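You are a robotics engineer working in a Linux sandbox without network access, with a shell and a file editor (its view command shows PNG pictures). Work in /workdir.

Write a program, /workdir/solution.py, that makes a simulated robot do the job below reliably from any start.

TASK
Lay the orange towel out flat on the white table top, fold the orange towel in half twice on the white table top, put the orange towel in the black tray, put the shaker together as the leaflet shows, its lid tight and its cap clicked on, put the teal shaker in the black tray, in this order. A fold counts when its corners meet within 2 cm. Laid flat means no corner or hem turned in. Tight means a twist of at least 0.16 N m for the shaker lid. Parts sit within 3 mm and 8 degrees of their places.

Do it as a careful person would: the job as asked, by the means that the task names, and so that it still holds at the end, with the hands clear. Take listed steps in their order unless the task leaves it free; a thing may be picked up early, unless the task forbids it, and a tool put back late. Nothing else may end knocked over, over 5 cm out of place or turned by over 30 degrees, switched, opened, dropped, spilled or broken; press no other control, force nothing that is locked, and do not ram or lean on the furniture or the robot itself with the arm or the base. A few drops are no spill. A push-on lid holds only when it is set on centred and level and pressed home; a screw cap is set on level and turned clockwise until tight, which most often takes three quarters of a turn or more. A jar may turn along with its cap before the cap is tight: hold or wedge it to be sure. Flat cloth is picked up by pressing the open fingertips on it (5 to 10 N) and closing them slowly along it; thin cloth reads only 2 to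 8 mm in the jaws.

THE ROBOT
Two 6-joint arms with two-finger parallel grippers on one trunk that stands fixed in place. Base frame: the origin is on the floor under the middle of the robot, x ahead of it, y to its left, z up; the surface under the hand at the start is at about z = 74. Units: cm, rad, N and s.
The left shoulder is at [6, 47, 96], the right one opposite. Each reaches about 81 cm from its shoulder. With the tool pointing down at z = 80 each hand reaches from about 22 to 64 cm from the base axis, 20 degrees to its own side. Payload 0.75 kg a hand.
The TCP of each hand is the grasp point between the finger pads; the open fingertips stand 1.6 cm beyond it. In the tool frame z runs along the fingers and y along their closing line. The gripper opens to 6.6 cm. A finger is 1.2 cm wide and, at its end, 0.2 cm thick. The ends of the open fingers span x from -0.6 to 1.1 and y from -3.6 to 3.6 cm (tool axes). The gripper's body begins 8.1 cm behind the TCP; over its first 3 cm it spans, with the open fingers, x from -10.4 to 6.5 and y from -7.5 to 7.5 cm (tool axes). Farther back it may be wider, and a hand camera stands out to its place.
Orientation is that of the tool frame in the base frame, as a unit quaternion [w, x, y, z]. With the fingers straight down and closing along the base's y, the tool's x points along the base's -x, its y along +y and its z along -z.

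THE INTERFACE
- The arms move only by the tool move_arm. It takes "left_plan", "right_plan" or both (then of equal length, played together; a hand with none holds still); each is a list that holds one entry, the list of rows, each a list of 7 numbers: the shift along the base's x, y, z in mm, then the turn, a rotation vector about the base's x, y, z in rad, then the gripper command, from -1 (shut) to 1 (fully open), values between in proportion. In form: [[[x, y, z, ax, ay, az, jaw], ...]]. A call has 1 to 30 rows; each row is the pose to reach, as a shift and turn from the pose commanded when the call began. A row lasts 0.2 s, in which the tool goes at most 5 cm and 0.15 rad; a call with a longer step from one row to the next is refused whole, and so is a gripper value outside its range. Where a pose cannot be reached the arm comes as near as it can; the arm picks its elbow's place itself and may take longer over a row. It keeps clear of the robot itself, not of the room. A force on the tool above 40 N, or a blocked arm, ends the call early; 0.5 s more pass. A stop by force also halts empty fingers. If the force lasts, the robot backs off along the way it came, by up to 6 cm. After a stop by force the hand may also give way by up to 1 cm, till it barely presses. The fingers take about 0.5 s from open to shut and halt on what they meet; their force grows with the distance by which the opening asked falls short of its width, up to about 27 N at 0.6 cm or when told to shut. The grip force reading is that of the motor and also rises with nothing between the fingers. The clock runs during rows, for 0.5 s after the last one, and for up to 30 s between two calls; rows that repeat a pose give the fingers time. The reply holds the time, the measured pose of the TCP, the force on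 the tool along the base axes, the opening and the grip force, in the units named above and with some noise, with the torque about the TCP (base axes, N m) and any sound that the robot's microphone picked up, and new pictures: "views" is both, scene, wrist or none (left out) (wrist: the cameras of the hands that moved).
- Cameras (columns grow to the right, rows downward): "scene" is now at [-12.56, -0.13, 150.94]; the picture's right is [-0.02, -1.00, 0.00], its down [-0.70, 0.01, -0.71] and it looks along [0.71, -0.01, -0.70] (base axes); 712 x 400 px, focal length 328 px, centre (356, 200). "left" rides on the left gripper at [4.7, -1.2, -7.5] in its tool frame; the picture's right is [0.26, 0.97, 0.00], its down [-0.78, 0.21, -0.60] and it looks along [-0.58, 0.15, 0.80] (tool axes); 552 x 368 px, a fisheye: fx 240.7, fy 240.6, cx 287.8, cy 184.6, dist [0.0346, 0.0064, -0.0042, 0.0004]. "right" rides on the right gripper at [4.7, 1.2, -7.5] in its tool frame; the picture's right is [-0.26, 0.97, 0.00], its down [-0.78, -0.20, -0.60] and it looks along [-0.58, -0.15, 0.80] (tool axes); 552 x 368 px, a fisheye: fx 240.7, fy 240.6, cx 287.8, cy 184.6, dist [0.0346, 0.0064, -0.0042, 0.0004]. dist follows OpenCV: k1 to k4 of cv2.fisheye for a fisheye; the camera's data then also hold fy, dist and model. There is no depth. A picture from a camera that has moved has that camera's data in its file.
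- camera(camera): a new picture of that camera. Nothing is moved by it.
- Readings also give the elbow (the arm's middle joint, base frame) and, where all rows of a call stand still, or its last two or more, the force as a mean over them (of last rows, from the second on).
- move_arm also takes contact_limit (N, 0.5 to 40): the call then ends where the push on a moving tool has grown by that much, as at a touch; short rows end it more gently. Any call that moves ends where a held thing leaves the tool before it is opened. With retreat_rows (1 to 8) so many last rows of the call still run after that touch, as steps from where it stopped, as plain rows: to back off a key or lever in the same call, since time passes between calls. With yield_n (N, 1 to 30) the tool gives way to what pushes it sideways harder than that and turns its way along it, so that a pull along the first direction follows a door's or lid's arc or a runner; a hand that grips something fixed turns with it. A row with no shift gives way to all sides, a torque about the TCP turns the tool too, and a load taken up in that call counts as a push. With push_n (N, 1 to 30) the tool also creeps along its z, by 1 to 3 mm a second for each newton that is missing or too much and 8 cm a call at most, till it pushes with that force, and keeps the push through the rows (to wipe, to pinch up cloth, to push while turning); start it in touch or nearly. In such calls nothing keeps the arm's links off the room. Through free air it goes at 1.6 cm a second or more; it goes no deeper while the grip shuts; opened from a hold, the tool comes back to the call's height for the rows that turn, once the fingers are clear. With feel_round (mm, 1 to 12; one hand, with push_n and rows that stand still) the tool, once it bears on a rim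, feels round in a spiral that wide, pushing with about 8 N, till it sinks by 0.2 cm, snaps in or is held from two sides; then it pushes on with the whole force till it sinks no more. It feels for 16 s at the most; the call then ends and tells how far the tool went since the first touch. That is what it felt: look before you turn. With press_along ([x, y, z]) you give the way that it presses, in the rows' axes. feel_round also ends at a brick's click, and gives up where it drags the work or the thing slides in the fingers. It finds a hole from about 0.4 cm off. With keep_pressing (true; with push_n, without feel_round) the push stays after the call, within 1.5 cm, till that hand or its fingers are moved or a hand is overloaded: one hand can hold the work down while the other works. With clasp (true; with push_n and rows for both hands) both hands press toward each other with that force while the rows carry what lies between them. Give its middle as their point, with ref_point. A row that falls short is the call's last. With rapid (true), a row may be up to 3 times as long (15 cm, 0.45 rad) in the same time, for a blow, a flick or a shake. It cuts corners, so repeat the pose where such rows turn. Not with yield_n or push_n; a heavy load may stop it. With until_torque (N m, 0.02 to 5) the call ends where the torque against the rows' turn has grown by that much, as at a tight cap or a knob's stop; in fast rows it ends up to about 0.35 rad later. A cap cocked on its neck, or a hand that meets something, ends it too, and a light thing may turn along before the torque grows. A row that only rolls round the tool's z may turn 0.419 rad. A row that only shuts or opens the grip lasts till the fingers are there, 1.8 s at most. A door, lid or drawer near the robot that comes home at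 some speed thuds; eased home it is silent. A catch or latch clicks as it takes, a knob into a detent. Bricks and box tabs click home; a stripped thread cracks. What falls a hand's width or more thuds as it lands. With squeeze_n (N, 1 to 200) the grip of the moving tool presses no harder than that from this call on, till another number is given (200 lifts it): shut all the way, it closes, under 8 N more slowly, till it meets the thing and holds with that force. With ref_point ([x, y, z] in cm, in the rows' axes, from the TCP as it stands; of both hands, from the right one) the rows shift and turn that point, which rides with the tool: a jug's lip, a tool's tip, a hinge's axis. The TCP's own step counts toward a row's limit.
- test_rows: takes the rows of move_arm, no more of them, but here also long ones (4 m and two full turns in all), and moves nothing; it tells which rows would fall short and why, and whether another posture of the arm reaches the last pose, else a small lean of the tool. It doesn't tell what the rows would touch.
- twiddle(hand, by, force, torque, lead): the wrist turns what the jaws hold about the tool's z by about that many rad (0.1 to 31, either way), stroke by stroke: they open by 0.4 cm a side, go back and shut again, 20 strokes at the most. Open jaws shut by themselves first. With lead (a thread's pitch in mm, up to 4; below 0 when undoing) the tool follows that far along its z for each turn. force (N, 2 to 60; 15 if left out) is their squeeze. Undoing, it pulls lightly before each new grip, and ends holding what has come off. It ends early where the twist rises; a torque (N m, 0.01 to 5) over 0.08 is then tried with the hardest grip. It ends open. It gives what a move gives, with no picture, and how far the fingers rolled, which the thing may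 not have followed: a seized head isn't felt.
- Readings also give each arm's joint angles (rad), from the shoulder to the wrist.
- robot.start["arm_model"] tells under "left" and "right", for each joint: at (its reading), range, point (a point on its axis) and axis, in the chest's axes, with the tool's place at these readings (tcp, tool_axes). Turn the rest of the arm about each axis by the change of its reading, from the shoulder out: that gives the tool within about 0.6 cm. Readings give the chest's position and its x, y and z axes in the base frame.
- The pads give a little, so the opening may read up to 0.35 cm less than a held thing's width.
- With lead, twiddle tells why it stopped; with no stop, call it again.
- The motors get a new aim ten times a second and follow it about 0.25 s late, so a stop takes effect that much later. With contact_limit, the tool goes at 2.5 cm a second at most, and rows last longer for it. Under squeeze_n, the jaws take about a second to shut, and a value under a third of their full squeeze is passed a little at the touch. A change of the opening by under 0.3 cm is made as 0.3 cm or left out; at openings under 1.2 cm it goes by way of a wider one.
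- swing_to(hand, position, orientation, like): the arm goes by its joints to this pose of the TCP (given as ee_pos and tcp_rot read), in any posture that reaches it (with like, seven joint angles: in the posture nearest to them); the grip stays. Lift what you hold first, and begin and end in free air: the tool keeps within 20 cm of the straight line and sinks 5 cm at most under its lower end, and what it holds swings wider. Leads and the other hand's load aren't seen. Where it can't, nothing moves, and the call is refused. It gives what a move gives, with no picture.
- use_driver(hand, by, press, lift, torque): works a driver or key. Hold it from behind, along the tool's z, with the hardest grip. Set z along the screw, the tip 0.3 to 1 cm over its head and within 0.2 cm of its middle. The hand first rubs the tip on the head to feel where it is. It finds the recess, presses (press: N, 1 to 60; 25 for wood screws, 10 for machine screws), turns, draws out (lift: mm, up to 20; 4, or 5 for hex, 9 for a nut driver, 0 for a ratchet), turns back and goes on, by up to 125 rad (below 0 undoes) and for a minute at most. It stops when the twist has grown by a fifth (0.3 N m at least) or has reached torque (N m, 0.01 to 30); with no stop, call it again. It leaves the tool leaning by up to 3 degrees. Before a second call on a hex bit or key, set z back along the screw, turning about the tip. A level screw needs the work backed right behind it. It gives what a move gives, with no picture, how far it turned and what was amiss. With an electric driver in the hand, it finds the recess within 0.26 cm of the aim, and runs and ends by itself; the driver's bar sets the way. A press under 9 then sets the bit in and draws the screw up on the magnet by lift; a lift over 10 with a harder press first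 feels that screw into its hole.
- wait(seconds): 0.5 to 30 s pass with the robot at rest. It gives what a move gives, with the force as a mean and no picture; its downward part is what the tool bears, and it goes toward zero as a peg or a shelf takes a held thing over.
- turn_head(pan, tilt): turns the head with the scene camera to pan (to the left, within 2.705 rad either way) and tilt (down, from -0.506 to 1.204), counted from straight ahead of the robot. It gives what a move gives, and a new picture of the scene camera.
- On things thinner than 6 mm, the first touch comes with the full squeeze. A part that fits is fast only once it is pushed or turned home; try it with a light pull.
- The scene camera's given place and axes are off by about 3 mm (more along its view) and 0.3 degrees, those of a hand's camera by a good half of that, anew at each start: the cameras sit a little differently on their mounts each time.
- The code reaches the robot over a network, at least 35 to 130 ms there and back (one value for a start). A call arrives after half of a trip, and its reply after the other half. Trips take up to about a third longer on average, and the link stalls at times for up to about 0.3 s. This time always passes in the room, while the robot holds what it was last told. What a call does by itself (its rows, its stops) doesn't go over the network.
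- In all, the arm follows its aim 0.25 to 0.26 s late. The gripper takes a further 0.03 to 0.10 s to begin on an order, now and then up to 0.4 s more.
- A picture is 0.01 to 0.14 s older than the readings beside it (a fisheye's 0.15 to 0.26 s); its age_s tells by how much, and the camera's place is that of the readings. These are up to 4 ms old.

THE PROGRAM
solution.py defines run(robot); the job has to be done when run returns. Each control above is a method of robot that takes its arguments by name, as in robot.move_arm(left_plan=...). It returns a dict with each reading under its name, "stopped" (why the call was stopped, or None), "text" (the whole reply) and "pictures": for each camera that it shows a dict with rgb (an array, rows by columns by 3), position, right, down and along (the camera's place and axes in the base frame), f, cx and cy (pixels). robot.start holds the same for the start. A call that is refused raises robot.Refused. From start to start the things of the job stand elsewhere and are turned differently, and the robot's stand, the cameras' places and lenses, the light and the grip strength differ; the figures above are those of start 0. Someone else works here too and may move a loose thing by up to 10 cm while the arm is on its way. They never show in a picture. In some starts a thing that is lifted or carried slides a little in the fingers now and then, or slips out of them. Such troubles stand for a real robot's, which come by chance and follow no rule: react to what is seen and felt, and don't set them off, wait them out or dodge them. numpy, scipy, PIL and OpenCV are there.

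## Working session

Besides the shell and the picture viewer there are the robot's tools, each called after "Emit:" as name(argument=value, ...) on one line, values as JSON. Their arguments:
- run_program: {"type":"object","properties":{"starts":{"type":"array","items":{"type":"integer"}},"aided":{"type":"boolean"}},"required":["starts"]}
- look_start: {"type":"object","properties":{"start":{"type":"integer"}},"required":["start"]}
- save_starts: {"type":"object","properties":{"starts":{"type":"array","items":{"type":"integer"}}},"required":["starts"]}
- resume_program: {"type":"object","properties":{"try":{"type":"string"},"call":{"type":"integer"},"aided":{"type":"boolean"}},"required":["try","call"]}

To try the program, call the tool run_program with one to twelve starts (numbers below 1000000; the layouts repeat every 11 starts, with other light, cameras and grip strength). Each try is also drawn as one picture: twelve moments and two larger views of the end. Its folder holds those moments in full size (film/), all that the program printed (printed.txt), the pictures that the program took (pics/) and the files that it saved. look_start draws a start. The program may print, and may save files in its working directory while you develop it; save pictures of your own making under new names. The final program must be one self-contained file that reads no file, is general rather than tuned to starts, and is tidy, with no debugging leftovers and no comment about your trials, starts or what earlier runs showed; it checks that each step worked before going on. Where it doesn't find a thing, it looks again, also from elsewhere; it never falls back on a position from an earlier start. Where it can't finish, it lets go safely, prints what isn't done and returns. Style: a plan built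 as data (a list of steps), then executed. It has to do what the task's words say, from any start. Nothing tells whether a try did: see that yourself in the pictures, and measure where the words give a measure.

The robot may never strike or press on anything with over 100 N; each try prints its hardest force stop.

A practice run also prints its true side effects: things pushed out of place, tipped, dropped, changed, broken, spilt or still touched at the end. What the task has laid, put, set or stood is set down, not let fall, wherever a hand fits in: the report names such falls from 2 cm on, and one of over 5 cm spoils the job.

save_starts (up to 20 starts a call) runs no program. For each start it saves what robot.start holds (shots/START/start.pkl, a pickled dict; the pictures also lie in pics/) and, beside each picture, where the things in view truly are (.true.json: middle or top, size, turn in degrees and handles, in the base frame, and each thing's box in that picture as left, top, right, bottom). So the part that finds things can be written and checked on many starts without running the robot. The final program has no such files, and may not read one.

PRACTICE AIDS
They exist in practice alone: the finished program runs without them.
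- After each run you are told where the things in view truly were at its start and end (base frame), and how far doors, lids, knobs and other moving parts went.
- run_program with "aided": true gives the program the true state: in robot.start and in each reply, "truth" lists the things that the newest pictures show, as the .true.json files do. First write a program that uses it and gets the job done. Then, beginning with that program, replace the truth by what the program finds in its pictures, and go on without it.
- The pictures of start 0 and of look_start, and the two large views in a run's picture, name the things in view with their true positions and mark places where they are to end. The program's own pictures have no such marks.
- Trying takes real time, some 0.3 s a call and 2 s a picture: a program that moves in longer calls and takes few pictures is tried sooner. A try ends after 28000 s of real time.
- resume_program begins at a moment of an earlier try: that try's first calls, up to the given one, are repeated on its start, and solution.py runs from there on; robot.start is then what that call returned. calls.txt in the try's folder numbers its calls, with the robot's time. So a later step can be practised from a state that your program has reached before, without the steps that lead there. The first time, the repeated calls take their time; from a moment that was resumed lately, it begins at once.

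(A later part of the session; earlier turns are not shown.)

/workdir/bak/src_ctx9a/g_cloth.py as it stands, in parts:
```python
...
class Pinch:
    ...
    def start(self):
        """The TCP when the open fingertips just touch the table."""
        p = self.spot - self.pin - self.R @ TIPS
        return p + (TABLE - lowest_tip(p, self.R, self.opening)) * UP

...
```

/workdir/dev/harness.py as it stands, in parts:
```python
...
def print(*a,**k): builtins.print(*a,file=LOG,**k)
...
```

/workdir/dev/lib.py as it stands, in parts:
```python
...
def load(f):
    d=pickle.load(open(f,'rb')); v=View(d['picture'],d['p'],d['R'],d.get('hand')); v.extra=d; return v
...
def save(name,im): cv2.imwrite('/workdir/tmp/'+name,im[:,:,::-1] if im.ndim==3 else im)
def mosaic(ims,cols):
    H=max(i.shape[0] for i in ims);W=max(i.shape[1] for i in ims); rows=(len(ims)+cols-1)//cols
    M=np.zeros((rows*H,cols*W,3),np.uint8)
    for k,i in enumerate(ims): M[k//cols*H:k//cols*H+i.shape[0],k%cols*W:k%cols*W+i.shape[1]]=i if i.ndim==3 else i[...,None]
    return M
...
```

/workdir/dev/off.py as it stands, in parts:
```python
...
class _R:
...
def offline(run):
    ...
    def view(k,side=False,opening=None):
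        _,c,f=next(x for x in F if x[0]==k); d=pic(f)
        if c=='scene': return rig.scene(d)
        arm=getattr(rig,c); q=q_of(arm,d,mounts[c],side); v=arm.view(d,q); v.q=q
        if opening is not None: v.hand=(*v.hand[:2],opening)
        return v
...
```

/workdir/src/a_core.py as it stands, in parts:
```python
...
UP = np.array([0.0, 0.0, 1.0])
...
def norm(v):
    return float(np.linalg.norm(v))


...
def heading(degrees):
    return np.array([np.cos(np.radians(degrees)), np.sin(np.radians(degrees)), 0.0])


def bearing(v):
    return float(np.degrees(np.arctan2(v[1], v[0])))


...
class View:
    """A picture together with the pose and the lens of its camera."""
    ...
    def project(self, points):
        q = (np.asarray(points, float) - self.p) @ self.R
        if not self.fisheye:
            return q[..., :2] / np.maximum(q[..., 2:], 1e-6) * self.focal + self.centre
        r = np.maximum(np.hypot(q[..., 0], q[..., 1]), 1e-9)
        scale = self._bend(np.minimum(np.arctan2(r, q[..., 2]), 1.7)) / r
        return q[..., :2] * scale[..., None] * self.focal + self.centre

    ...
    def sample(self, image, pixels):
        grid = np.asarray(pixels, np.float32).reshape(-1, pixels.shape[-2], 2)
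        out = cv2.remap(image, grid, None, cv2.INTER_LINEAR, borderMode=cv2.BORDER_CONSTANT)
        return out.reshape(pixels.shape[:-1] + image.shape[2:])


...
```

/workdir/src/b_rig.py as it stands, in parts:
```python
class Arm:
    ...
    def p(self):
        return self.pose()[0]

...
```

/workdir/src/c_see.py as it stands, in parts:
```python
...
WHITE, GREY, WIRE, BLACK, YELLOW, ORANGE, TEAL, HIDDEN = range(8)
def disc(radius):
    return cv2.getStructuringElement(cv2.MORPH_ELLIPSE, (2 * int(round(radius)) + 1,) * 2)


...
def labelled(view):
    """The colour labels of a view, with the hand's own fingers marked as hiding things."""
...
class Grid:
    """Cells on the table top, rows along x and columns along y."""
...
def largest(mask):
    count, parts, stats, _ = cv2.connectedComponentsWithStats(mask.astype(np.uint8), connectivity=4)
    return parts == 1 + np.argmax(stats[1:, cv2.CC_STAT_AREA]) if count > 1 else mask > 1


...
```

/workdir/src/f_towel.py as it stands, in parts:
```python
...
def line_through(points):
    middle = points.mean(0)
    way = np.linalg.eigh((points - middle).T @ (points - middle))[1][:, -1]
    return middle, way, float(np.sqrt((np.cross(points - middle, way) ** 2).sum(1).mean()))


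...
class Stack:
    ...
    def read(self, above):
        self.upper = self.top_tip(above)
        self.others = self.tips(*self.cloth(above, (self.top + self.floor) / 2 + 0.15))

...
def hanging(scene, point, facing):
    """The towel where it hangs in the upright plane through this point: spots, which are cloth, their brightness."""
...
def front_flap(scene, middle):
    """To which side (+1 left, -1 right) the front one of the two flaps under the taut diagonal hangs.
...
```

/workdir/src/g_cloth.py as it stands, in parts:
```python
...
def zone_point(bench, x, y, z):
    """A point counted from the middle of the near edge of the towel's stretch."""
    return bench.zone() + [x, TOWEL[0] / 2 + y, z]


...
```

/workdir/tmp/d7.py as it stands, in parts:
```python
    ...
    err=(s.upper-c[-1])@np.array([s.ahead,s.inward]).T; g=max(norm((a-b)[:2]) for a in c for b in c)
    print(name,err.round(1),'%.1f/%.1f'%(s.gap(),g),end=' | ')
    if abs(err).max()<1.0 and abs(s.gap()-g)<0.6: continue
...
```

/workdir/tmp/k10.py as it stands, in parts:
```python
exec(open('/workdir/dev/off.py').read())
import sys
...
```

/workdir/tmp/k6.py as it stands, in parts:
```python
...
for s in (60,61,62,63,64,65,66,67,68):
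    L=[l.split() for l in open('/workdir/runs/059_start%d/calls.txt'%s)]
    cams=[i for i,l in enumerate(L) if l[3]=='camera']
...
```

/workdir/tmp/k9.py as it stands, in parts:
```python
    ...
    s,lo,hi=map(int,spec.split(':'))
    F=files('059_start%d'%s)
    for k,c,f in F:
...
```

```bash
cd /workdir; ls runs/058_start49 | head -30 | tr '\n' ' '; for f in runs/05[68]_start*/log.txt; do echo "== $f"; grep -E -A8 "^.{0,12}TUG" $f | grep -E "TUG|STACK|pinch|open" | cut -c1-200 | head -12; done | head -120
```

```text
calls.txt ck_ball.pkl ck_calibrate.pkl ck_cap.pkl ck_fold_crosswise.pkl ck_fold_lengthwise.pkl ck_lid.pkl ck_make_room.pkl ck_ring.pkl ck_screw_lid.pkl ck_spread.pkl ck_stand_bottle.pkl ck_stow_shaker.pkl ck_stow_towel.pkl ck_strainer.pkl film film.png log.txt pics printed.txt solution.py trace.txt v == runs/056_start34/log.txt
== runs/056_start35/log.txt
TUG short 2.0
>> pinch_up c645 [[30.3, -5.6, 74.3], [31.2, -9.7, 80.0], [29.5, -5.5, 75.6], [29.2, -5.5, 75.0]] 0.26 80.0 open 6.55 0.29
>> before_open c647 [[30.2, -5.6, 74.3], [30.1, -7.8, 79.2], [29.4, -5.6, 75.5], [29.1, -5.5, 75.0]] 0.25 79.2 open 6.55 0.29
>> opened c649 [[30.2, -5.6, 74.3], [29.1, -5.7, 77.0], [29.4, -5.5, 75.6], [29.2, -5.5, 75.0]] 0.26 77.3 open 6.55 4.54
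STACK 4 floor 0.0 r c657 gap 0.38 true 1.10 upper [[0.4, 0.0]] others [[0.3, 0.4]] TRUE [[1.2, -0.2], [0.2, 0.0], [0.4, 0.0], [0.1, -0.1]] z [0.3, 1.0, 1.6, 3.0]
>> fold_crosswise c658 [[30.2, -5.6, 74.3], [29.1, -5.7, 77.0], [29.4, -5.5, 75.6], [29.2, -5.5, 75.0]] 0.26 77.3 open 6.55 6.59
== runs/056_start36/log.txt
== runs/056_start37/log.txt
== runs/056_start38/log.txt
TUG short 2.7
>> pinch_up c710 [[29.4, -6.8, 79.1], [29.7, -2.9, 74.3], [29.6, -2.3, 74.9], [30.1, -3.8, 75.8]] 0.26 79.5 open 5.5 0.36
>> before_open c712 [[29.7, -3.9, 78.0], [29.7, -2.8, 74.3], [29.6, -2.3, 74.9], [30.0, -3.8, 75.6]] 0.24 78.5 open 5.5 0.36
>> opened c714 [[29.7, -2.6, 76.8], [29.7, -2.8, 74.3], [29.6, -2.3, 74.9], [29.8, -3.8, 75.5]] 0.26 77.9 open 5.5 4.52
STACK 4 floor 0.0 r c722 gap 0.51 true 1.51 upper [[0.4, -0.4]] others [[0.1, 0.1]] TRUE [[0.5, -0.5], [0.4, 0.0], [0.6, -1.5], [0.5, -0.3]] z [0.3, 0.9, 1.5, 2.8]
>> fold_crosswise c723 [[29.7, -2.6, 76.8], [29.7, -2.8, 74.3], [29.6, -2.3, 74.9], [29.8, -3.8, 75.5]] 0.26 77.9 open 5.5 6.59
== runs/056_start39/log.txt
== runs/056_start40/log.txt
== runs/056_start41/log.txt
== runs/056_start42/log.txt
== runs/056_start43/log.txt
TUG short 2.6
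>> pinch_up c357 [[27.5, 3.0, 74.8], [27.3, 3.3, 75.3], [27.7, -1.9, 79.7], [26.6, 2.7, 74.4]] 0.26 80.5 open 6.6 0.29
>> before_open c359 [[27.5, 3.0, 74.8], [27.3, 3.3, 75.4], [26.9, 1.2, 78.9], [26.6, 2.7, 74.4]] 0.24 79.8 open 6.6 0.29
>> opened c361 [[27.5, 3.0, 74.8], [27.2, 3.3, 75.3], [27.0, 3.7, 77.3], [26.6, 2.7, 74.3]] 0.25 77.7 open 6.6 4.51
STACK 4 floor 0.0 r c369 gap 1.41 true 1.26 upper [[0.8, -0.4]] others [[0.4, -1.3], [1.1, -0.1]] TRUE [[0.1, -1.2], [1.0, -0.9], [0.7, -0.6], [0.5, 0.0]] z [0.3, 0.8, 1.3, 2.9]
>> fold_crosswise c370 [[27.5, 3.0, 74.8], [27.2, 3.3, 75.3], [27.0, 3.9, 76.9], [26.6, 2.7, 74.3]] 0.25 77.7 open 6.6 6.6
== runs/056_start44/log.txt
TUG short 1.5
>> pinch_up c342 [[29.4, 0.7, 75.1], [29.8, 1.1, 75.5], [31.0, -2.8, 79.4], [29.2, 0.7, 74.6]] 0.26 79.4 open 5.45 0.36
>> before_open c344 [[29.4, 0.7, 74.9], [29.7, 1.2, 75.3], [30.1, -1.1, 78.7], [29.1, 0.8, 74.3]] 0.25 78.7 open 5.45 0.36
>> opened c346 [[29.4, 0.7, 75.0], [29.7, 1.2, 75.4], [29.9, 1.2, 76.7], [29.1, 0.7, 74.5]] 0.26 77.5 open 5.45 4.52
STACK 4 floor 0.0 r c354 gap 0.81 true 0.94 upper [[1.2, -0.1]] others [[0.6, -0.3], [1.3, 0.1]] TRUE [[0.5, -0.0], [0.8, -0.1], [1.2, 0.4], [1.4, 0.4]] z [0.5, 1.0, 1.4, 2.7]
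>> fold_crosswise c355 [[29.4, 0.7, 75.0], [29.7, 1.2, 75.4], [29.9, 1.2, 76.7], [29.1, 0.7, 74.5]] 0.26 77.5 open 5.45 6.61
== runs/056_start45/log.txt
TUG short 2.3
>> pinch_up c540 [[29.2, -1.4, 74.8], [29.8, -1.2, 75.4], [30.8, -5.8, 79.3], [28.8, -1.8, 74.4]] 0.27 80.0 open 6.6 0.33
>> before_open c542 [[29.2, -1.3, 74.8], [29.8, -1.1, 75.4], [29.2, -3.2, 79.1], [28.8, -1.7, 74.4]] 0.26 79.7 open 6.6 0.33
>> opened c544 [[29.2, -1.4, 74.8], [29.8, -1.1, 75.4], [29.2, -1.8, 77.1], [28.8, -1.7, 74.4]] 0.27 77.1 open 6.6 4.52
STACK 4 floor 0.0 r c552 gap 1.21 true 1.17 upper [[0.6, -0.7]] others [[0.1, -0.3], [0.6, 0.1], [1.2, 0.3]] TRUE [[0.2, -0.2], [0.6, 0.1], [1.2, 0.3], [0.6, -0.3]] z [0.4, 0.8, 1.4, 3.1]
>> fold_crosswise c553 [[29.2, -1.4, 74.8], [29.8, -1.1, 75.4], [29.2, -1.8, 77.1], [28.8, -1.7, 74.4]] 0.27 77.1 open 6.6 6.6
== runs/058_start46/log.txt
TUG short 1.7
>> pinch_up c466 [[42.9, -51.3, 75.3], [42.8, -53.7, 74.7], [46.5, -54.8, 77.7], [43.1, -52.3, 74.9]] 0.27 79.8 open 6.61 0.32
>> before_open c468 [[42.9, -51.3, 75.3], [42.8, -53.8, 74.8], [44.6, -54.3, 77.2], [43.1, -52.3, 74.9]] 0.27 79.3 open 6.61 0.32
>> opened c470 [[42.9, -51.3, 75.3], [42.8, -53.7, 74.7], [43.6, -54.2, 75.4], [43.0, -52.3, 74.9]] 0.27 77.6 open 6.61 4.49
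STACK 4 floor 0.4 r c478 gap 0.92 true 2.98 upper [[-0.3, -0.9]] others [[-0.6, -1.0], [-0.2, -0.1]] TRUE [[1.1, 0.1], [2.1, 0.3], [-0.3, 0.1], [-0.7, -0.7]] z [0.5, 0.9, 0.3, 1.0]
>> stow_towel c482 [[42.9, -51.3, 75.3], [42.8, -53.7, 74.7], [43.6, -54.2, 75.4], [43.0, -52.3, 74.9]] 0.27 77.6 open 6.61 6.61
== runs/058_start47/log.txt
TUG short 1.4
>> pinch_up c362 [[32.0, 2.0, 74.3], [30.8, -0.7, 78.8], [30.4, 2.3, 75.8], [30.8, 2.7, 75.4]] 0.26 79.0 open 6.6 0.28
>> before_open c364 [[32.0, 2.0, 74.3], [30.3, 1.2, 78.3], [30.4, 2.3, 75.8], [30.8, 2.7, 75.4]] 0.25 78.6 open 6.6 0.28
>> opened c366 [[32.0, 2.0, 74.3], [30.3, 2.4, 76.6], [30.4, 2.3, 75.7], [30.7, 2.7, 75.3]] 0.26 77.3 open 6.6 4.48
STACK 4 floor 0.0 r c374 gap 0.51 true 1.75 upper [[0.2, -0.3]] others [[0.1, -0.2], [0.4, 0.1]] TRUE [[0.9, -0.7], [-0.4, -0.1], [-0.7, -0.5], [-0.8, -0.4]] z [0.3, 1.3, 1.7, 2.6]
>> fold_crosswise c375 [[32.0, 2.0, 74.3], [30.3, 2.4, 76.6], [30.4, 2.3, 75.7], [30.7, 2.7, 75.3]] 0.26 77.3 open 6.6 6.58
== runs/058_start48/log.txt
TUG short 2.8
>> pinch_up c366 [[28.4, 7.0, 74.8], [28.7, 6.9, 75.4], [30.6, 1.8, 78.1], [28.0, 6.2, 74.3]] 0.27 79.8 open 6.57 0.44
>> before_open c368 [[28.4, 7.0, 74.8], [28.7, 6.9, 75.4], [29.0, 5.1, 77.4], [28.0, 6.2, 74.3]] 0.25 79.2 open 6.57 0.44
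>> opened c370 [[28.4, 7.0, 74.8], [28.7, 6.9, 75.4], [28.1, 6.1, 75.8], [28.0, 6.2, 74.3]] 0.26 77.1 open 6.57 4.54
STACK 4 floor 0.0 r c378 gap 1.08 true 1.00 upper [[0.3, -0.7]] others [[0.3, -0.4], [0.7, 0.3]] TRUE [[0.2, -0.5], [0.7, 0.3], [1.0, 0.1], [0.3, -0.6]] z [0.3, 0.8, 1.4, 1.8]
>> fold_crosswise c379 [[28.4, 7.0, 74.8], [28.7, 6.9, 75.4], [28.1, 6.1, 75.8], [28.0, 6.2, 74.3]] 0.26 77.1 open 6.57 6.59
TUG short 2.0
>> pinch_up c421 [[34.7, -42.2, 75.3], [34.7, -41.9, 75.8], [38.5, -44.1, 78.7], [35.0, -42.5, 74.7]] 0.26 80.7 open 6.57 0.42
>> before_open c423 [[34.6, -42.3, 75.2], [34.6, -41.9, 75.8], [36.5, -42.6, 77.8], [35.0, -42.5, 74.7]] 0.25 79.8 open 6.57 0.42
>> opened c425 [[34.6, -42.3, 75.3], [34.6, -41.9, 75.8], [35.0, -42.3, 76.9], [35.0, -42.5, 74.7]] 0.26 77.8 open 6.57 4.51
STACK 4 floor 0.4 r c433 gap 0.60 true 0.72 upper [[0.5, -1.1]] others [[0.4, -0.5], [0.5, -0.5]] TRUE [[0.3, -0.7], [0.3, -0.3], [0.7, -0.1], [0.5, -0.6]] z [0.3, 0.9, 1.4, 2.5]
>> stow_towel c437 [[34.6, -42.3, 75.3], [34.6, -41.9, 75.8], [35.0, -42.3, 76.9], [35.0, -42.5, 74.7]] 0.26 77.8 open 6.57 6.59
== runs/058_start49/log.txt
TUG short 1.4
>> pinch_up c366 [[41.0, -50.9, 75.3], [41.1, -52.1, 76.1], [44.6, -52.8, 77.5], [40.9, -50.8, 74.7]] 0.27 79.7 open 5.5 0.26
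>> before_open c368 [[41.0, -51.0, 75.3], [41.1, -52.1, 76.1], [43.0, -52.5, 77.2], [40.9, -50.8, 74.7]] 0.27 79.3 open 5.5 0.26
>> opened c370 [[40.9, -51.0, 75.3], [41.0, -52.1, 76.2], [42.0, -52.9, 76.9], [40.9, -50.8, 74.7]] 0.27 77.5 open 5.5 4.46
STACK 4 floor 0.4 r c378 gap 1.12 true 2.37 upper [[0.8, -1.9]] others [[0.6, -2.0], [1.2, -1.1]] TRUE [[2.9, -1.1], [2.7, -1.1], [1.6, -1.2], [0.8, -2.2]] z [0.3, 0.9, 1.8, 2.5]
>> stow_towel c382 [[40.9, -51.0, 75.3], [41.0, -52.1, 76.2], [42.0, -52.9, 76.9], [40.9, -50.8, 74.7]] 0.27 77.5 open 5.5 6.58
== runs/058_start50/log.txt
TUG short 2.0
>> pinch_up c719 [[27.8, 0.6, 74.9], [27.8, 0.7, 75.4], [30.3, -3.5, 79.3], [27.8, 0.4, 74.3]] 0.27 79.8 open 6.6 0.32
>> before_open c721 [[27.7, 0.7, 74.9], [27.8, 0.8, 75.4], [29.2, -1.0, 79.0], [27.7, 0.5, 74.3]] 0.24 79.6 open 6.6 0.32
>> opened c723 [[27.7, 0.7, 74.9], [27.7, 0.8, 75.4], [28.7, 0.9, 76.8], [27.7, 0.5, 74.3]] 0.26 77.5 open 6.6 4.52
STACK 4 floor 0.0 r c731 gap 0.85 true 1.08 upper [[0.8, 0.1]] others [[-0.0, 0.1]] TRUE [[0.2, -0.6], [0.2, -0.4], [0.2, -0.3], [1.2, -0.3]] z [0.3, 0.9, 1.4, 2.8]
>> fold_crosswise c732 [[27.7, 0.7, 74.9], [27.7, 0.8, 75.4], [28.7, 0.9, 76.8], [27.7, 0.5, 74.3]] 0.26 77.5 open 6.6 6.6
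TUG short 1.7
>> pinch_up c774 [[46.1, -47.3, 75.3], [45.7, -47.7, 75.9], [49.9, -48.3, 79.8], [46.1, -47.3, 74.7]] 0.26 80.7 open 6.6 0.27
>> before_open c776 [[46.2, -47.2, 75.2], [45.9, -47.7, 76.2], [47.8, -48.0, 78.9], [46.2, -47.3, 74.7]] 0.25 79.9 open 6.6 0.27
>> opened c778 [[46.2, -47.3, 75.3], [45.8, -47.8, 75.9], [45.8, -47.8, 76.7], [46.1, -47.4, 74.7]] 0.25 78.0 open 6.6 4.47
STACK 4 floor 0.4 r c786 gap 0.07 true 0.64 upper [[0.7, -0.7]] others [[0.6, -0.7]] TRUE [[0.5, -0.6], [0.6, -0.7], [0.1, -0.3], [0.1, -0.3]] z [0.3, 0.9, 1.5, 2.3]
>> stow_towel c790 [[46.2, -47.3, 75.3], [45.8, -47.8, 75.9], [45.8, -47.8, 76.7], [46.1, -47.4, 74.7]] 0.25 78.0 open 6.6 6.56
== runs/058_start51/log.txt
TUG short 2.6
>> pinch_up c321 [[29.0, 0.2, 74.3], [32.0, -4.0, 80.6], [29.7, -3.6, 77.4], [29.6, 0.8, 75.8]] 0.26 80.6 open 6.59 0.44
>> before_open c323 [[28.9, 1.6, 74.3], [31.4, -0.9, 79.7], [29.1, -0.5, 76.4], [29.6, 2.2, 75.9]] 0.26 79.7 open 6.59 0.44
>> opened c325 [[28.9, 1.6, 74.3], [30.9, 0.9, 78.9], [29.5, 2.2, 75.8], [29.3, 2.3, 75.2]] 0.26 78.9 open 6.59 4.54
STACK 4 floor 0.0 r c333 gap 2.04 true 2.13 upper [[1.6, -2.2]] others [[0.5, -1.0], [1.0, -0.2]] TRUE [[0.9, -1.0], [1.3, -0.2], [1.5, -0.3], [3.0, -1.5]] z [0.3, 1.2, 1.8, 4.9]
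TUG short 1.9
>> pinch_up c341 [[29.4, 2.4, 74.3], [31.5, -0.5, 78.5], [30.0, 3.3, 75.4], [29.9, 3.0, 74.9]] 0.26 79.6 open 6.59 0.34
>> before_open c343 [[29.4, 2.7, 74.3], [31.1, 1.8, 77.0], [30.0, 3.6, 75.3], [29.9, 3.3, 74.7]] 0.24 78.1 open 6.59 0.34
>> opened c345 [[29.6, 2.9, 74.3], [30.2, 3.7, 76.9], [30.1, 3.8, 75.3], [30.1, 3.5, 74.7]] 0.26 77.4 open 6.59 4.52
STACK 4 floor 0.0 r c353 gap 1.10 true 1.03 upper [[0.9, -0.6]] others [[0.4, -1.3], [0.5, -1.3], [1.0, -0.4]] TRUE [[0.8, -1.4], [1.3, -0.7], [1.2, -0.4], [1.3, -0.5]] z [0.3, 0.7, 1.3, 2.9]
>> fold_crosswise c354 [[29.6, 2.9, 74.3], [30.2, 3.7, 76.9], [30.1, 3.8, 75.3], [30.1, 3.5, 74.7]] 0.26 77.4 open 6.59 6.59
== runs/058_start52/log.txt
TUG short 1.6
>> pinch_up c471 [[29.2, 3.5, 74.8], [28.6, 2.9, 75.6], [28.5, -0.2, 78.9], [28.6, 2.9, 74.3]] 0.27 79.8 open 6.6 0.24
>> before_open c473 [[29.2, 3.5, 74.8], [28.6, 2.9, 75.6], [29.2, 1.8, 78.6], [28.6, 2.9, 74.3]] 0.26 79.5 open 6.6 0.24
>> opened c475 [[29.2, 3.5, 74.7], [28.6, 2.9, 75.5], [28.9, 3.2, 76.8], [28.6, 2.9, 74.3]] 0.27 76.9 open 6.6 4.51
STACK 4 floor 0.0 r c483 gap 0.81 true 0.85 upper [[0.6, -0.2]] others [[0.2, -0.3], [0.8, 0.2]] TRUE [[0.4, -0.4], [1.0, 0.2], [0.4, -0.4], [0.7, -0.1]] z [0.3, 0.7, 1.5, 2.8]
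>> fold_crosswise c484 [[29.2, 3.5, 74.7], [28.6, 2.9, 75.5], [28.9, 3.2, 76.8], [28.6, 2.9, 74.3]] 0.27 76.9 open 6.6 6.6
== runs/058_start53/log.txt
TUG short 1.5
>> pinch_up c549 [[32.2, 2.1, 75.5], [30.6, 2.2, 74.7], [31.2, 1.3, 74.3], [32.3, -2.0, 79.2]] 0.27 79.2 open 6.59 0.22
>> before_open c551 [[32.2, 2.2, 75.5], [30.7, 2.3, 74.7], [31.2, 1.4, 74.3], [31.5, -0.2, 78.6]] 0.27 78.6 open 6.59 0.22
>> opened c553 [[32.2, 2.2, 75.5], [30.7, 2.3, 74.7], [31.2, 1.4, 74.3], [31.2, 1.3, 77.1]] 0.27 77.1 open 6.59 4.45
STACK 4 floor 0.0 r c561 gap 1.39 true 1.50 upper [[0.7, -0.9]] others [[-0.0, 0.3]] TRUE [[0.6, -0.6], [-0.0, 0.2], [1.5, 0.3], [0.6, -0.7]] z [0.3, 0.7, 1.5, 3.1]
>> fold_crosswise c562 [[32.2, 2.2, 75.5], [30.7, 2.3, 74.7], [31.2, 1.4, 74.3], [31.2, 1.3, 77.1]] 0.27 77.1 open 6.59 6.55
TUG short 2.2
>> pinch_up c604 [[32.7, -45.1, 75.9], [32.3, -46.6, 75.2], [32.8, -46.4, 74.7], [36.9, -46.0, 80.6]] 0.27 80.6 open 6.59 0.43
>> before_open c606 [[32.7, -45.2, 75.8], [32.3, -46.7, 75.2], [32.8, -46.4, 74.7], [34.2, -45.9, 79.9]] 0.24 79.9 open 6.59 0.43
>> opened c608 [[32.8, -45.2, 75.9], [32.4, -46.7, 75.2], [32.8, -46.4, 74.7], [32.0, -46.1, 77.9]] 0.25 78.0 open 6.59 4.54
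STACK 4 floor 0.4 r c616 gap 1.10 true 1.55 upper [[1.1, 0.1]] others [[0.4, -0.2], [1.2, 0.5]] TRUE [[1.0, -0.6], [0.6, -0.3], [2.2, -0.3], [1.1, 0.2]] z [0.3, 0.8, 1.5, 3.5]
```

```bash
cd /workdir; cat > tmp/k11.py <<'EOF'
exec(open('/workdir/dev/off.py').read())
import sys
def strengths(scene, middle):
    _, cloth, light = hanging(scene, middle, heading(0))
    low = np.where(cloth.any(0), cloth.argmax(0), len(cloth))
    half = len(low) // 2
    tips = np.array([np.argmin(low[:half]), half + np.argmin(low[half:])])
    notch = tips[0] + np.argmax(low[tips[0]:tips[1] + 1])
    if low[notch] - low[tips].max() < 10: return None
    rise, run = np.gradient(cv2.GaussianBlur(light, (0, 0), 1.0))
    inside = cv2.erode(cloth.astype(np.uint8), disc(4))
    def line(way, offset):
        (dx, dy, _), steps = heading(way), np.arange(8, 45)
        cells = [low[notch] + steps * dy + offset * dx, notch + steps * dx - offset * dy]
        return abs(ndimage.map_coordinates((rise * dx - run * dy) * inside, cells, order=1).mean())
    return [max(line(bearing([notch - tip, low[notch] - low[tip]]) + off, offset) for off in range(-12, 13, 2) for offset in range(-3, 4)) for tip in tips]
ims=[]; D=[]
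for s in map(int,sys.argv[1:]):
    job=offline('059_start%d'%s); F=job.F; b=job.bench
    L=[l.split() for l in open('/workdir/runs/059_start%d/calls.txt'%s)]
    cams=[i for i,l in enumerate(L) if l[3]=='camera']; pics=[x for x in F if x[0]>0][1:]
    assert len(cams)==len(pics),(len(cams),len(pics))
    for n,(i,(k,c,f)) in enumerate(zip(cams,pics)):
        if c=='scene' and L[i-1][3]=='wait' and L[i+2][3]=='wait':
            v=job.view(k); middle=zone_point(b,18,0,31.5); st=strengths(v,middle); ff=front_flap(v,middle)
            nxt=[p for p in pics[n+1:] if p[1]=='scene'][:2]
            if len(nxt)<2: continue
            sp,cl,li=hanging(v,middle,heading(0)); im=v.sample(v.rgb,v.project(sp))[::-1,::-1].copy()
            g=Grid((22,68),(-30,30),0.26); row=[im]
            for kk,_,_ in nxt:
                w=job.view(kk); row.append(w.sample(w.rgb,w.project(g.points+0.45*UP))[::-1,::-1])
            im=mosaic(row,3); cv2.putText(im,'%d %d %s %s'%(s,k,'L' if ff>0 else 'R','' if st is None else '%.1f/%.1f'%(1000*st[1],1000*st[0])),(2,172),0,.5,(0,0,255),2); ims.append(cv2.resize(im,None,fx=.88,fy=.88,interpolation=cv2.INTER_AREA))
save('k2.png',mosaic(ims,3)); print(len(ims))
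EOF
python3 tmp/k11.py 59 60 61 62 63 64 65 66 67 68 69
```

```text
36
```

View /workdir/tmp/k2.png

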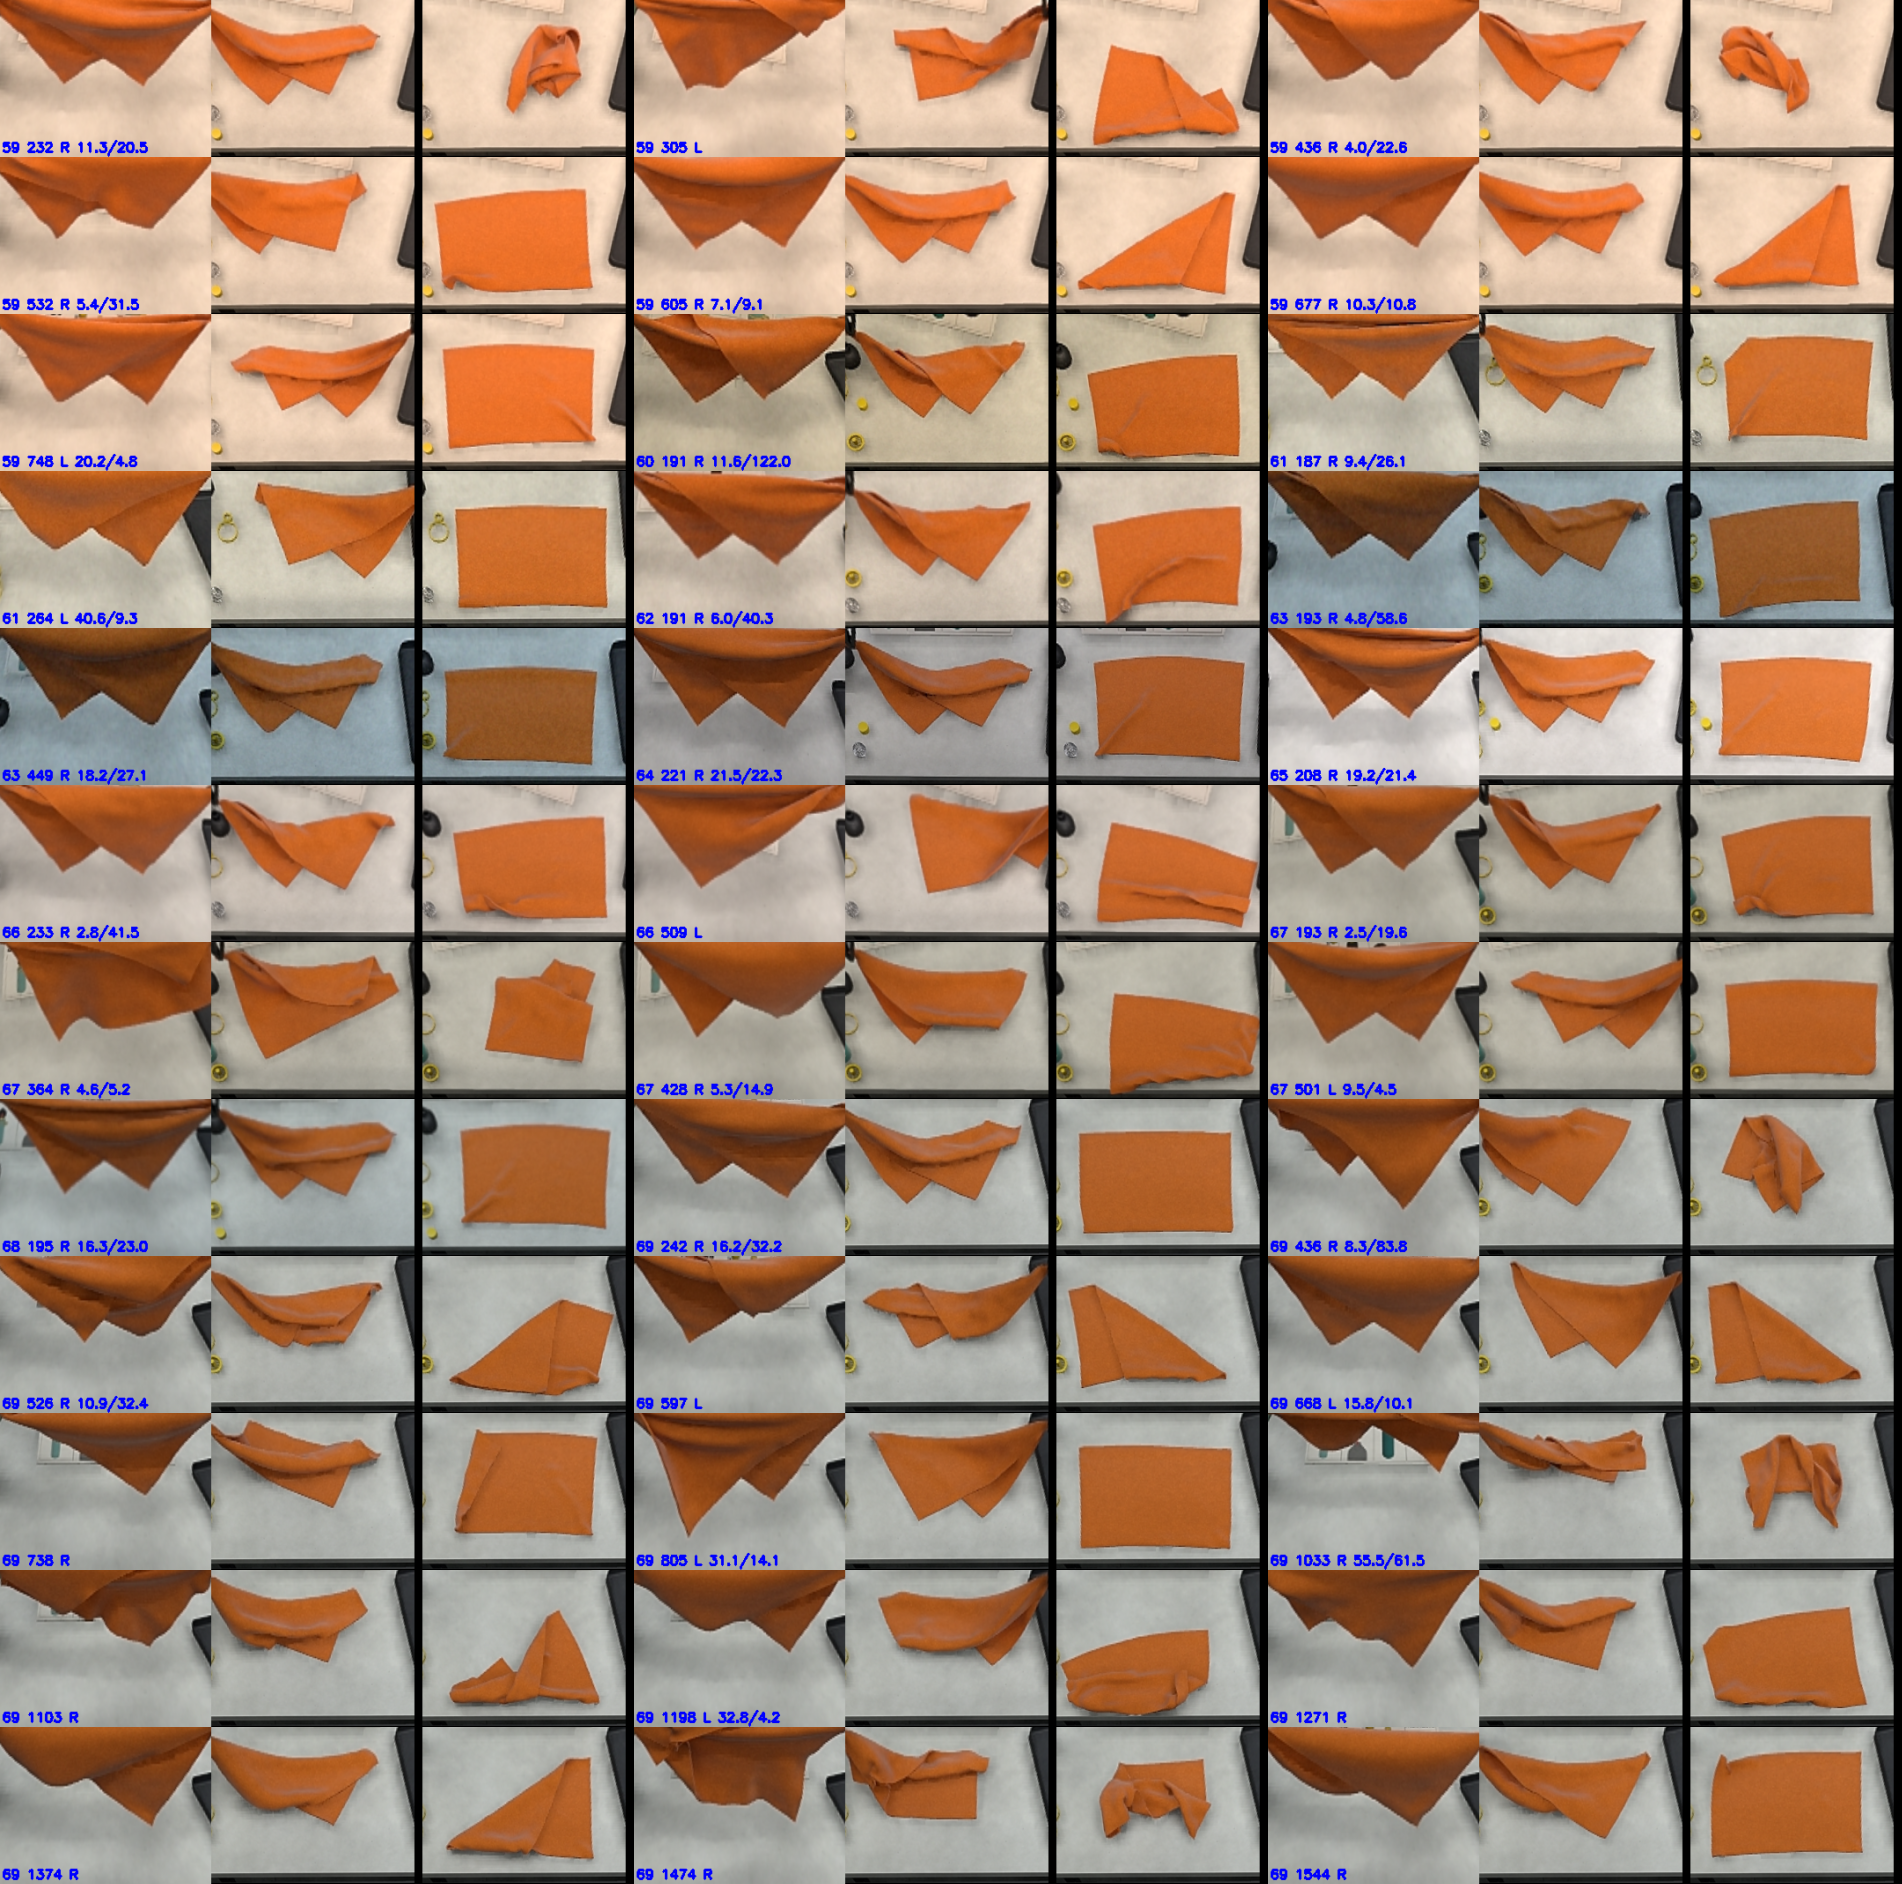

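```bash
cd /workdir; cat > tmp/k12.py <<'EOF'
exec(open('/workdir/dev/off.py').read())
D=[]
for s in range(59,70):
    job=offline('059_start%d'%s); F=job.F; b=job.bench
    L=[l.split() for l in open('/workdir/runs/059_start%d/calls.txt'%s)]
    cams=[i for i,l in enumerate(L) if l[3]=='camera']; pics=[x for x in F if x[0]>0][1:]
    for n,(i,(k,c,f)) in enumerate(zip(cams,pics)):
        if c=='scene' and L[i-1][3]=='wait' and L[i+2][3]=='wait':
            nxt=[p for p in pics[n+1:] if p[1]=='scene'][:2]
            if len(nxt)<2: continue
            a,w=job.view(k),job.view(nxt[0][0])
            D.append((s,k,zone_point(b,18,0,31.5),(a.picture,a.p,a.R),(w.picture,w.p,w.R)))
pickle.dump(D,open('/workdir/tmp/k12.pkl','wb'))
EOF
python3 tmp/k12.py
cat > tmp/k13.py <<'EOF'
exec(open('/workdir/dev/lib.py').read())
D=pickle.load(open('/workdir/tmp/k12.pkl','rb'))
LAB='R?RRLLLRRLRRRRRRLR?RLRRR?RRRL??LRL?R'
def notch_of(cloth):
    low = np.where(cloth.any(0), cloth.argmax(0), len(cloth)).astype(float)
    cols=np.nonzero(cloth.any(0))[0]
    contour=cv2.findContours(cloth.astype(np.uint8),cv2.RETR_EXTERNAL,cv2.CHAIN_APPROX_NONE)[0]
    contour=max(contour,key=len)
    best=None
    defects=cv2.convexityDefects(contour,cv2.convexHull(contour,returnPoints=False))
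    pts=contour[:,0].astype(float)
    for a,b,c,depth in defects[:,0]:
        chord=pts[b]-pts[a]; t=(pts[c]-pts[a])@chord/(chord@chord); off=pts[c]-pts[a]-t*chord
        if off[1]>0.6*norm(off) and (best is None or depth>best[0]): best=(depth,c)
    return (None,None) if best is None or best[0]<256*3 else (pts,best[1])
def evidence(view,spots,first=5,last=30,mode=0):
    px=view.project(spots)
    cloth=view.sample(largest(labelled(view)==ORANGE).astype(np.float32),px)>0.5
    light=np.log(view.sample(view.rgb[...,0].astype(np.float32),px)+1)
    pts,c=notch_of(cloth)
    if pts is None: return None,None,cloth
    inside=cv2.erode(cloth.astype(np.uint8),disc(3)).astype(np.float32)
    rise,run=np.gradient(cv2.GaussianBlur(light,(0,0),1.0))
    out={}; lines=[]
    for way in (-1,1):
        hem=pts[(c+way*np.arange(4,22))%len(pts)]
        mid,d,_=line_through(np.c_[hem,np.zeros(len(hem))]); d=d*np.sign(d[:2]@(pts[c]-mid[:2])); start=mid[:2]+d[:2]*((pts[c]-mid[:2])@d[:2])
        best=0
        for off in range(-12,13,2):
            dx,dy,_=heading(bearing(d)+off); steps=np.arange(first,last)
            prof=np.array([ndimage.map_coordinates((rise*dx-run*dy)*inside,[start[1]+steps*dy+o*dx,start[0]+steps*dx-o*dy],order=1) for o in range(-4,5)])
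            m=np.median(prof,1) if mode&1 else prof.mean(1)
            v=np.ptp(m) if mode&2 else abs(m[1:-1]).max()
            best=max(best,v)
        out[1 if mid[0]>pts[c][0] else -1]=best if (1 if mid[0]>pts[c][0] else -1) not in out else None
        lines.append((start,d,mid[0],best))
    lines.sort(key=lambda l:-l[2])
    return [l[3] for l in lines],lines,cloth
if __name__=='__main__':
  V=[(View(*a),View(*w)) for s,k,m,a,w in D]
  for first,last,mode in ((5,30,0),(5,30,1),(5,30,2),(5,30,3),(4,20,2),(4,20,3),(5,45,3)):
    res=[]
    for (s,k,m,_,_),(a,w),lab in zip(D,V,LAB):
        sp=hanging(a,m,heading(0))[0]
        g=Grid((m[0]-22,m[0]+12),(m[1]-24,m[1]+24),0.2).points+0.6*UP
        r=[]
        for v,spots in ((a,sp),(w,g)):
            e=evidence(v,spots,first,last,mode)[0]
            r.append(np.nan if e is None else np.log((e[0]+.002)/(e[1]+.002))*(1 if lab=='L' else -1))
        if lab!='?': res.append(r)
    res=np.array(res); print(first,last,mode); print(' hang',res[:,0].round(1).tolist()); print(' laid',res[:,1].round(1).tolist())
EOF
python3 tmp/k13.py
```

```text
5 30 0
 hang [0.4, 1.4, 1.3, 0.5, 0.3, 1.5, 2.4, 1.1, 1.5, 1.6, 1.9, 0.6, 0.8, 0.4, 1.8, 1.1, 1.0, 0.8, 1.4, 0.5, 0.3, 2.3, -0.5, -0.5, -0.4, 1.1, 0.8, -0.4, 1.5, 0.5]
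 laid [0.2, 1.9, 2.3, 0.4, 0.2, 0.7, 3.0, 1.2, 1.7, 2.3, 1.9, 0.7, 1.1, 1.2, 2.8, 1.7, 2.6, 1.4, 0.1, 1.3, 0.6, 2.3, -1.9, 2.6, 0.8, 2.0, 1.3, nan, 0.8, 1.5]
5 30 1
 hang [0.7, 0.9, 1.9, 0.4, -0.1, 1.6, 2.4, 1.3, 1.4, 1.6, 1.5, 0.6, 1.1, 0.6, 1.7, 0.9, 0.9, 0.8, 1.1, 0.5, 0.3, 2.1, -0.4, -1.0, -1.0, 1.1, 0.6, -0.2, 1.4, 0.7]
 laid [0.5, 1.8, 2.3, 0.8, 0.2, 0.7, 3.0, 1.0, 1.6, 2.2, 1.6, 0.8, 1.3, 1.7, 2.6, 1.7, 2.6, 1.9, 0.8, 1.3, 1.2, 2.3, -2.4, 2.4, 1.1, 1.9, 2.3, nan, 1.0, 1.8]
5 30 2
 hang [0.7, 1.2, 1.3, 0.4, 0.8, 1.5, 2.7, 1.0, 1.4, 1.6, 1.4, 0.8, 1.7, 1.2, 1.4, 0.7, 1.1, 1.1, 1.2, 0.7, 0.7, 2.3, 0.7, 1.0, -0.5, 1.6, 1.0, -0.2, 1.8, 0.5]
 laid [0.6, 2.1, 2.2, 0.8, 0.6, 1.1, 2.9, 1.4, 1.6, 2.2, 1.8, 1.4, 1.6, 1.2, 2.8, 2.4, 2.4, 1.2, 0.7, 1.8, 1.2, 2.7, -2.3, 2.5, 1.5, 2.0, 1.8, nan, 1.4, 1.7]
5 30 3
 hang [0.7, 0.7, 1.8, 0.4, 0.3, 1.4, 2.5, 1.1, 1.3, 1.3, 1.2, 0.6, 1.5, 1.3, 1.4, 1.2, 0.9, 1.1, 0.8, 0.8, 0.7, 2.3, 0.9, 0.4, -0.7, 1.6, 1.1, -0.0, 1.7, 0.7]
 laid [0.9, 2.0, 2.1, 1.2, 0.5, 1.4, 3.0, 1.3, 1.4, 2.2, 1.9, 1.5, 1.9, 1.8, 2.7, 2.6, 2.7, 1.4, 1.4, 1.7, 1.9, 2.6, -2.7, 2.3, 1.7, 1.9, 2.1, nan, 1.5, 2.1]
4 20 2
 hang [0.8, 0.8, 0.6, 0.2, 1.4, 1.9, 2.2, 1.1, 1.5, 1.8, 0.9, 0.5, 1.3, 0.9, 1.2, 1.2, 1.2, 0.8, 0.9, 1.2, 0.4, 2.3, 0.9, -0.3, -1.0, 1.7, 0.6, -0.2, 1.6, -0.0]
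 laid [0.9, 2.0, 2.1, 1.1, 0.5, 0.7, 2.4, 1.2, 1.1, 2.0, 1.5, 1.5, 1.6, 1.3, 2.3, 2.4, 1.9, 1.2, 1.6, 1.7, 1.8, 2.8, -1.9, 2.4, 1.5, 1.9, 1.8, nan, 1.3, 1.4]
4 20 3
 hang [0.8, 0.9, 0.5, 0.0, 1.1, 1.7, 2.4, 1.0, 1.4, 1.6, 0.8, 0.6, 1.3, 0.7, 1.3, 1.0, 1.3, 0.8, 0.8, 1.2, 0.2, 2.0, 1.0, -0.4, -1.0, 1.8, 0.8, -0.1, 1.7, 0.2]
 laid [1.6, 2.1, 2.1, 1.3, 0.5, 1.1, 2.4, 1.4, 1.3, 2.1, 1.6, 1.5, 1.8, 1.4, 2.3, 2.1, 2.3, 0.7, 1.7, 1.3, 1.8, 2.7, -1.9, 2.5, 1.0, 1.9, 1.5, nan, 1.0, 1.6]
5 45 3
 hang [0.9, 1.6, 2.1, -0.2, 0.4, 1.3, 2.5, 0.8, 1.4, 1.4, 1.4, 0.8, 1.1, 0.8, 1.7, 0.5, 1.0, 1.2, 0.5, 0.5, 1.2, 2.5, 0.3, 0.4, 0.1, 1.6, 1.8, 0.6, 1.6, 1.4]
 laid [1.2, 2.2, 2.2, 0.6, 0.5, 2.0, 2.6, 1.2, 2.1, 2.4, 1.7, 1.4, 2.6, 1.9, 2.6, 2.3, 2.4, 1.7, 1.4, 1.5, 1.6, 2.4, -2.8, 2.6, 2.2, 2.2, 2.0, nan, 1.4, 2.5]
```

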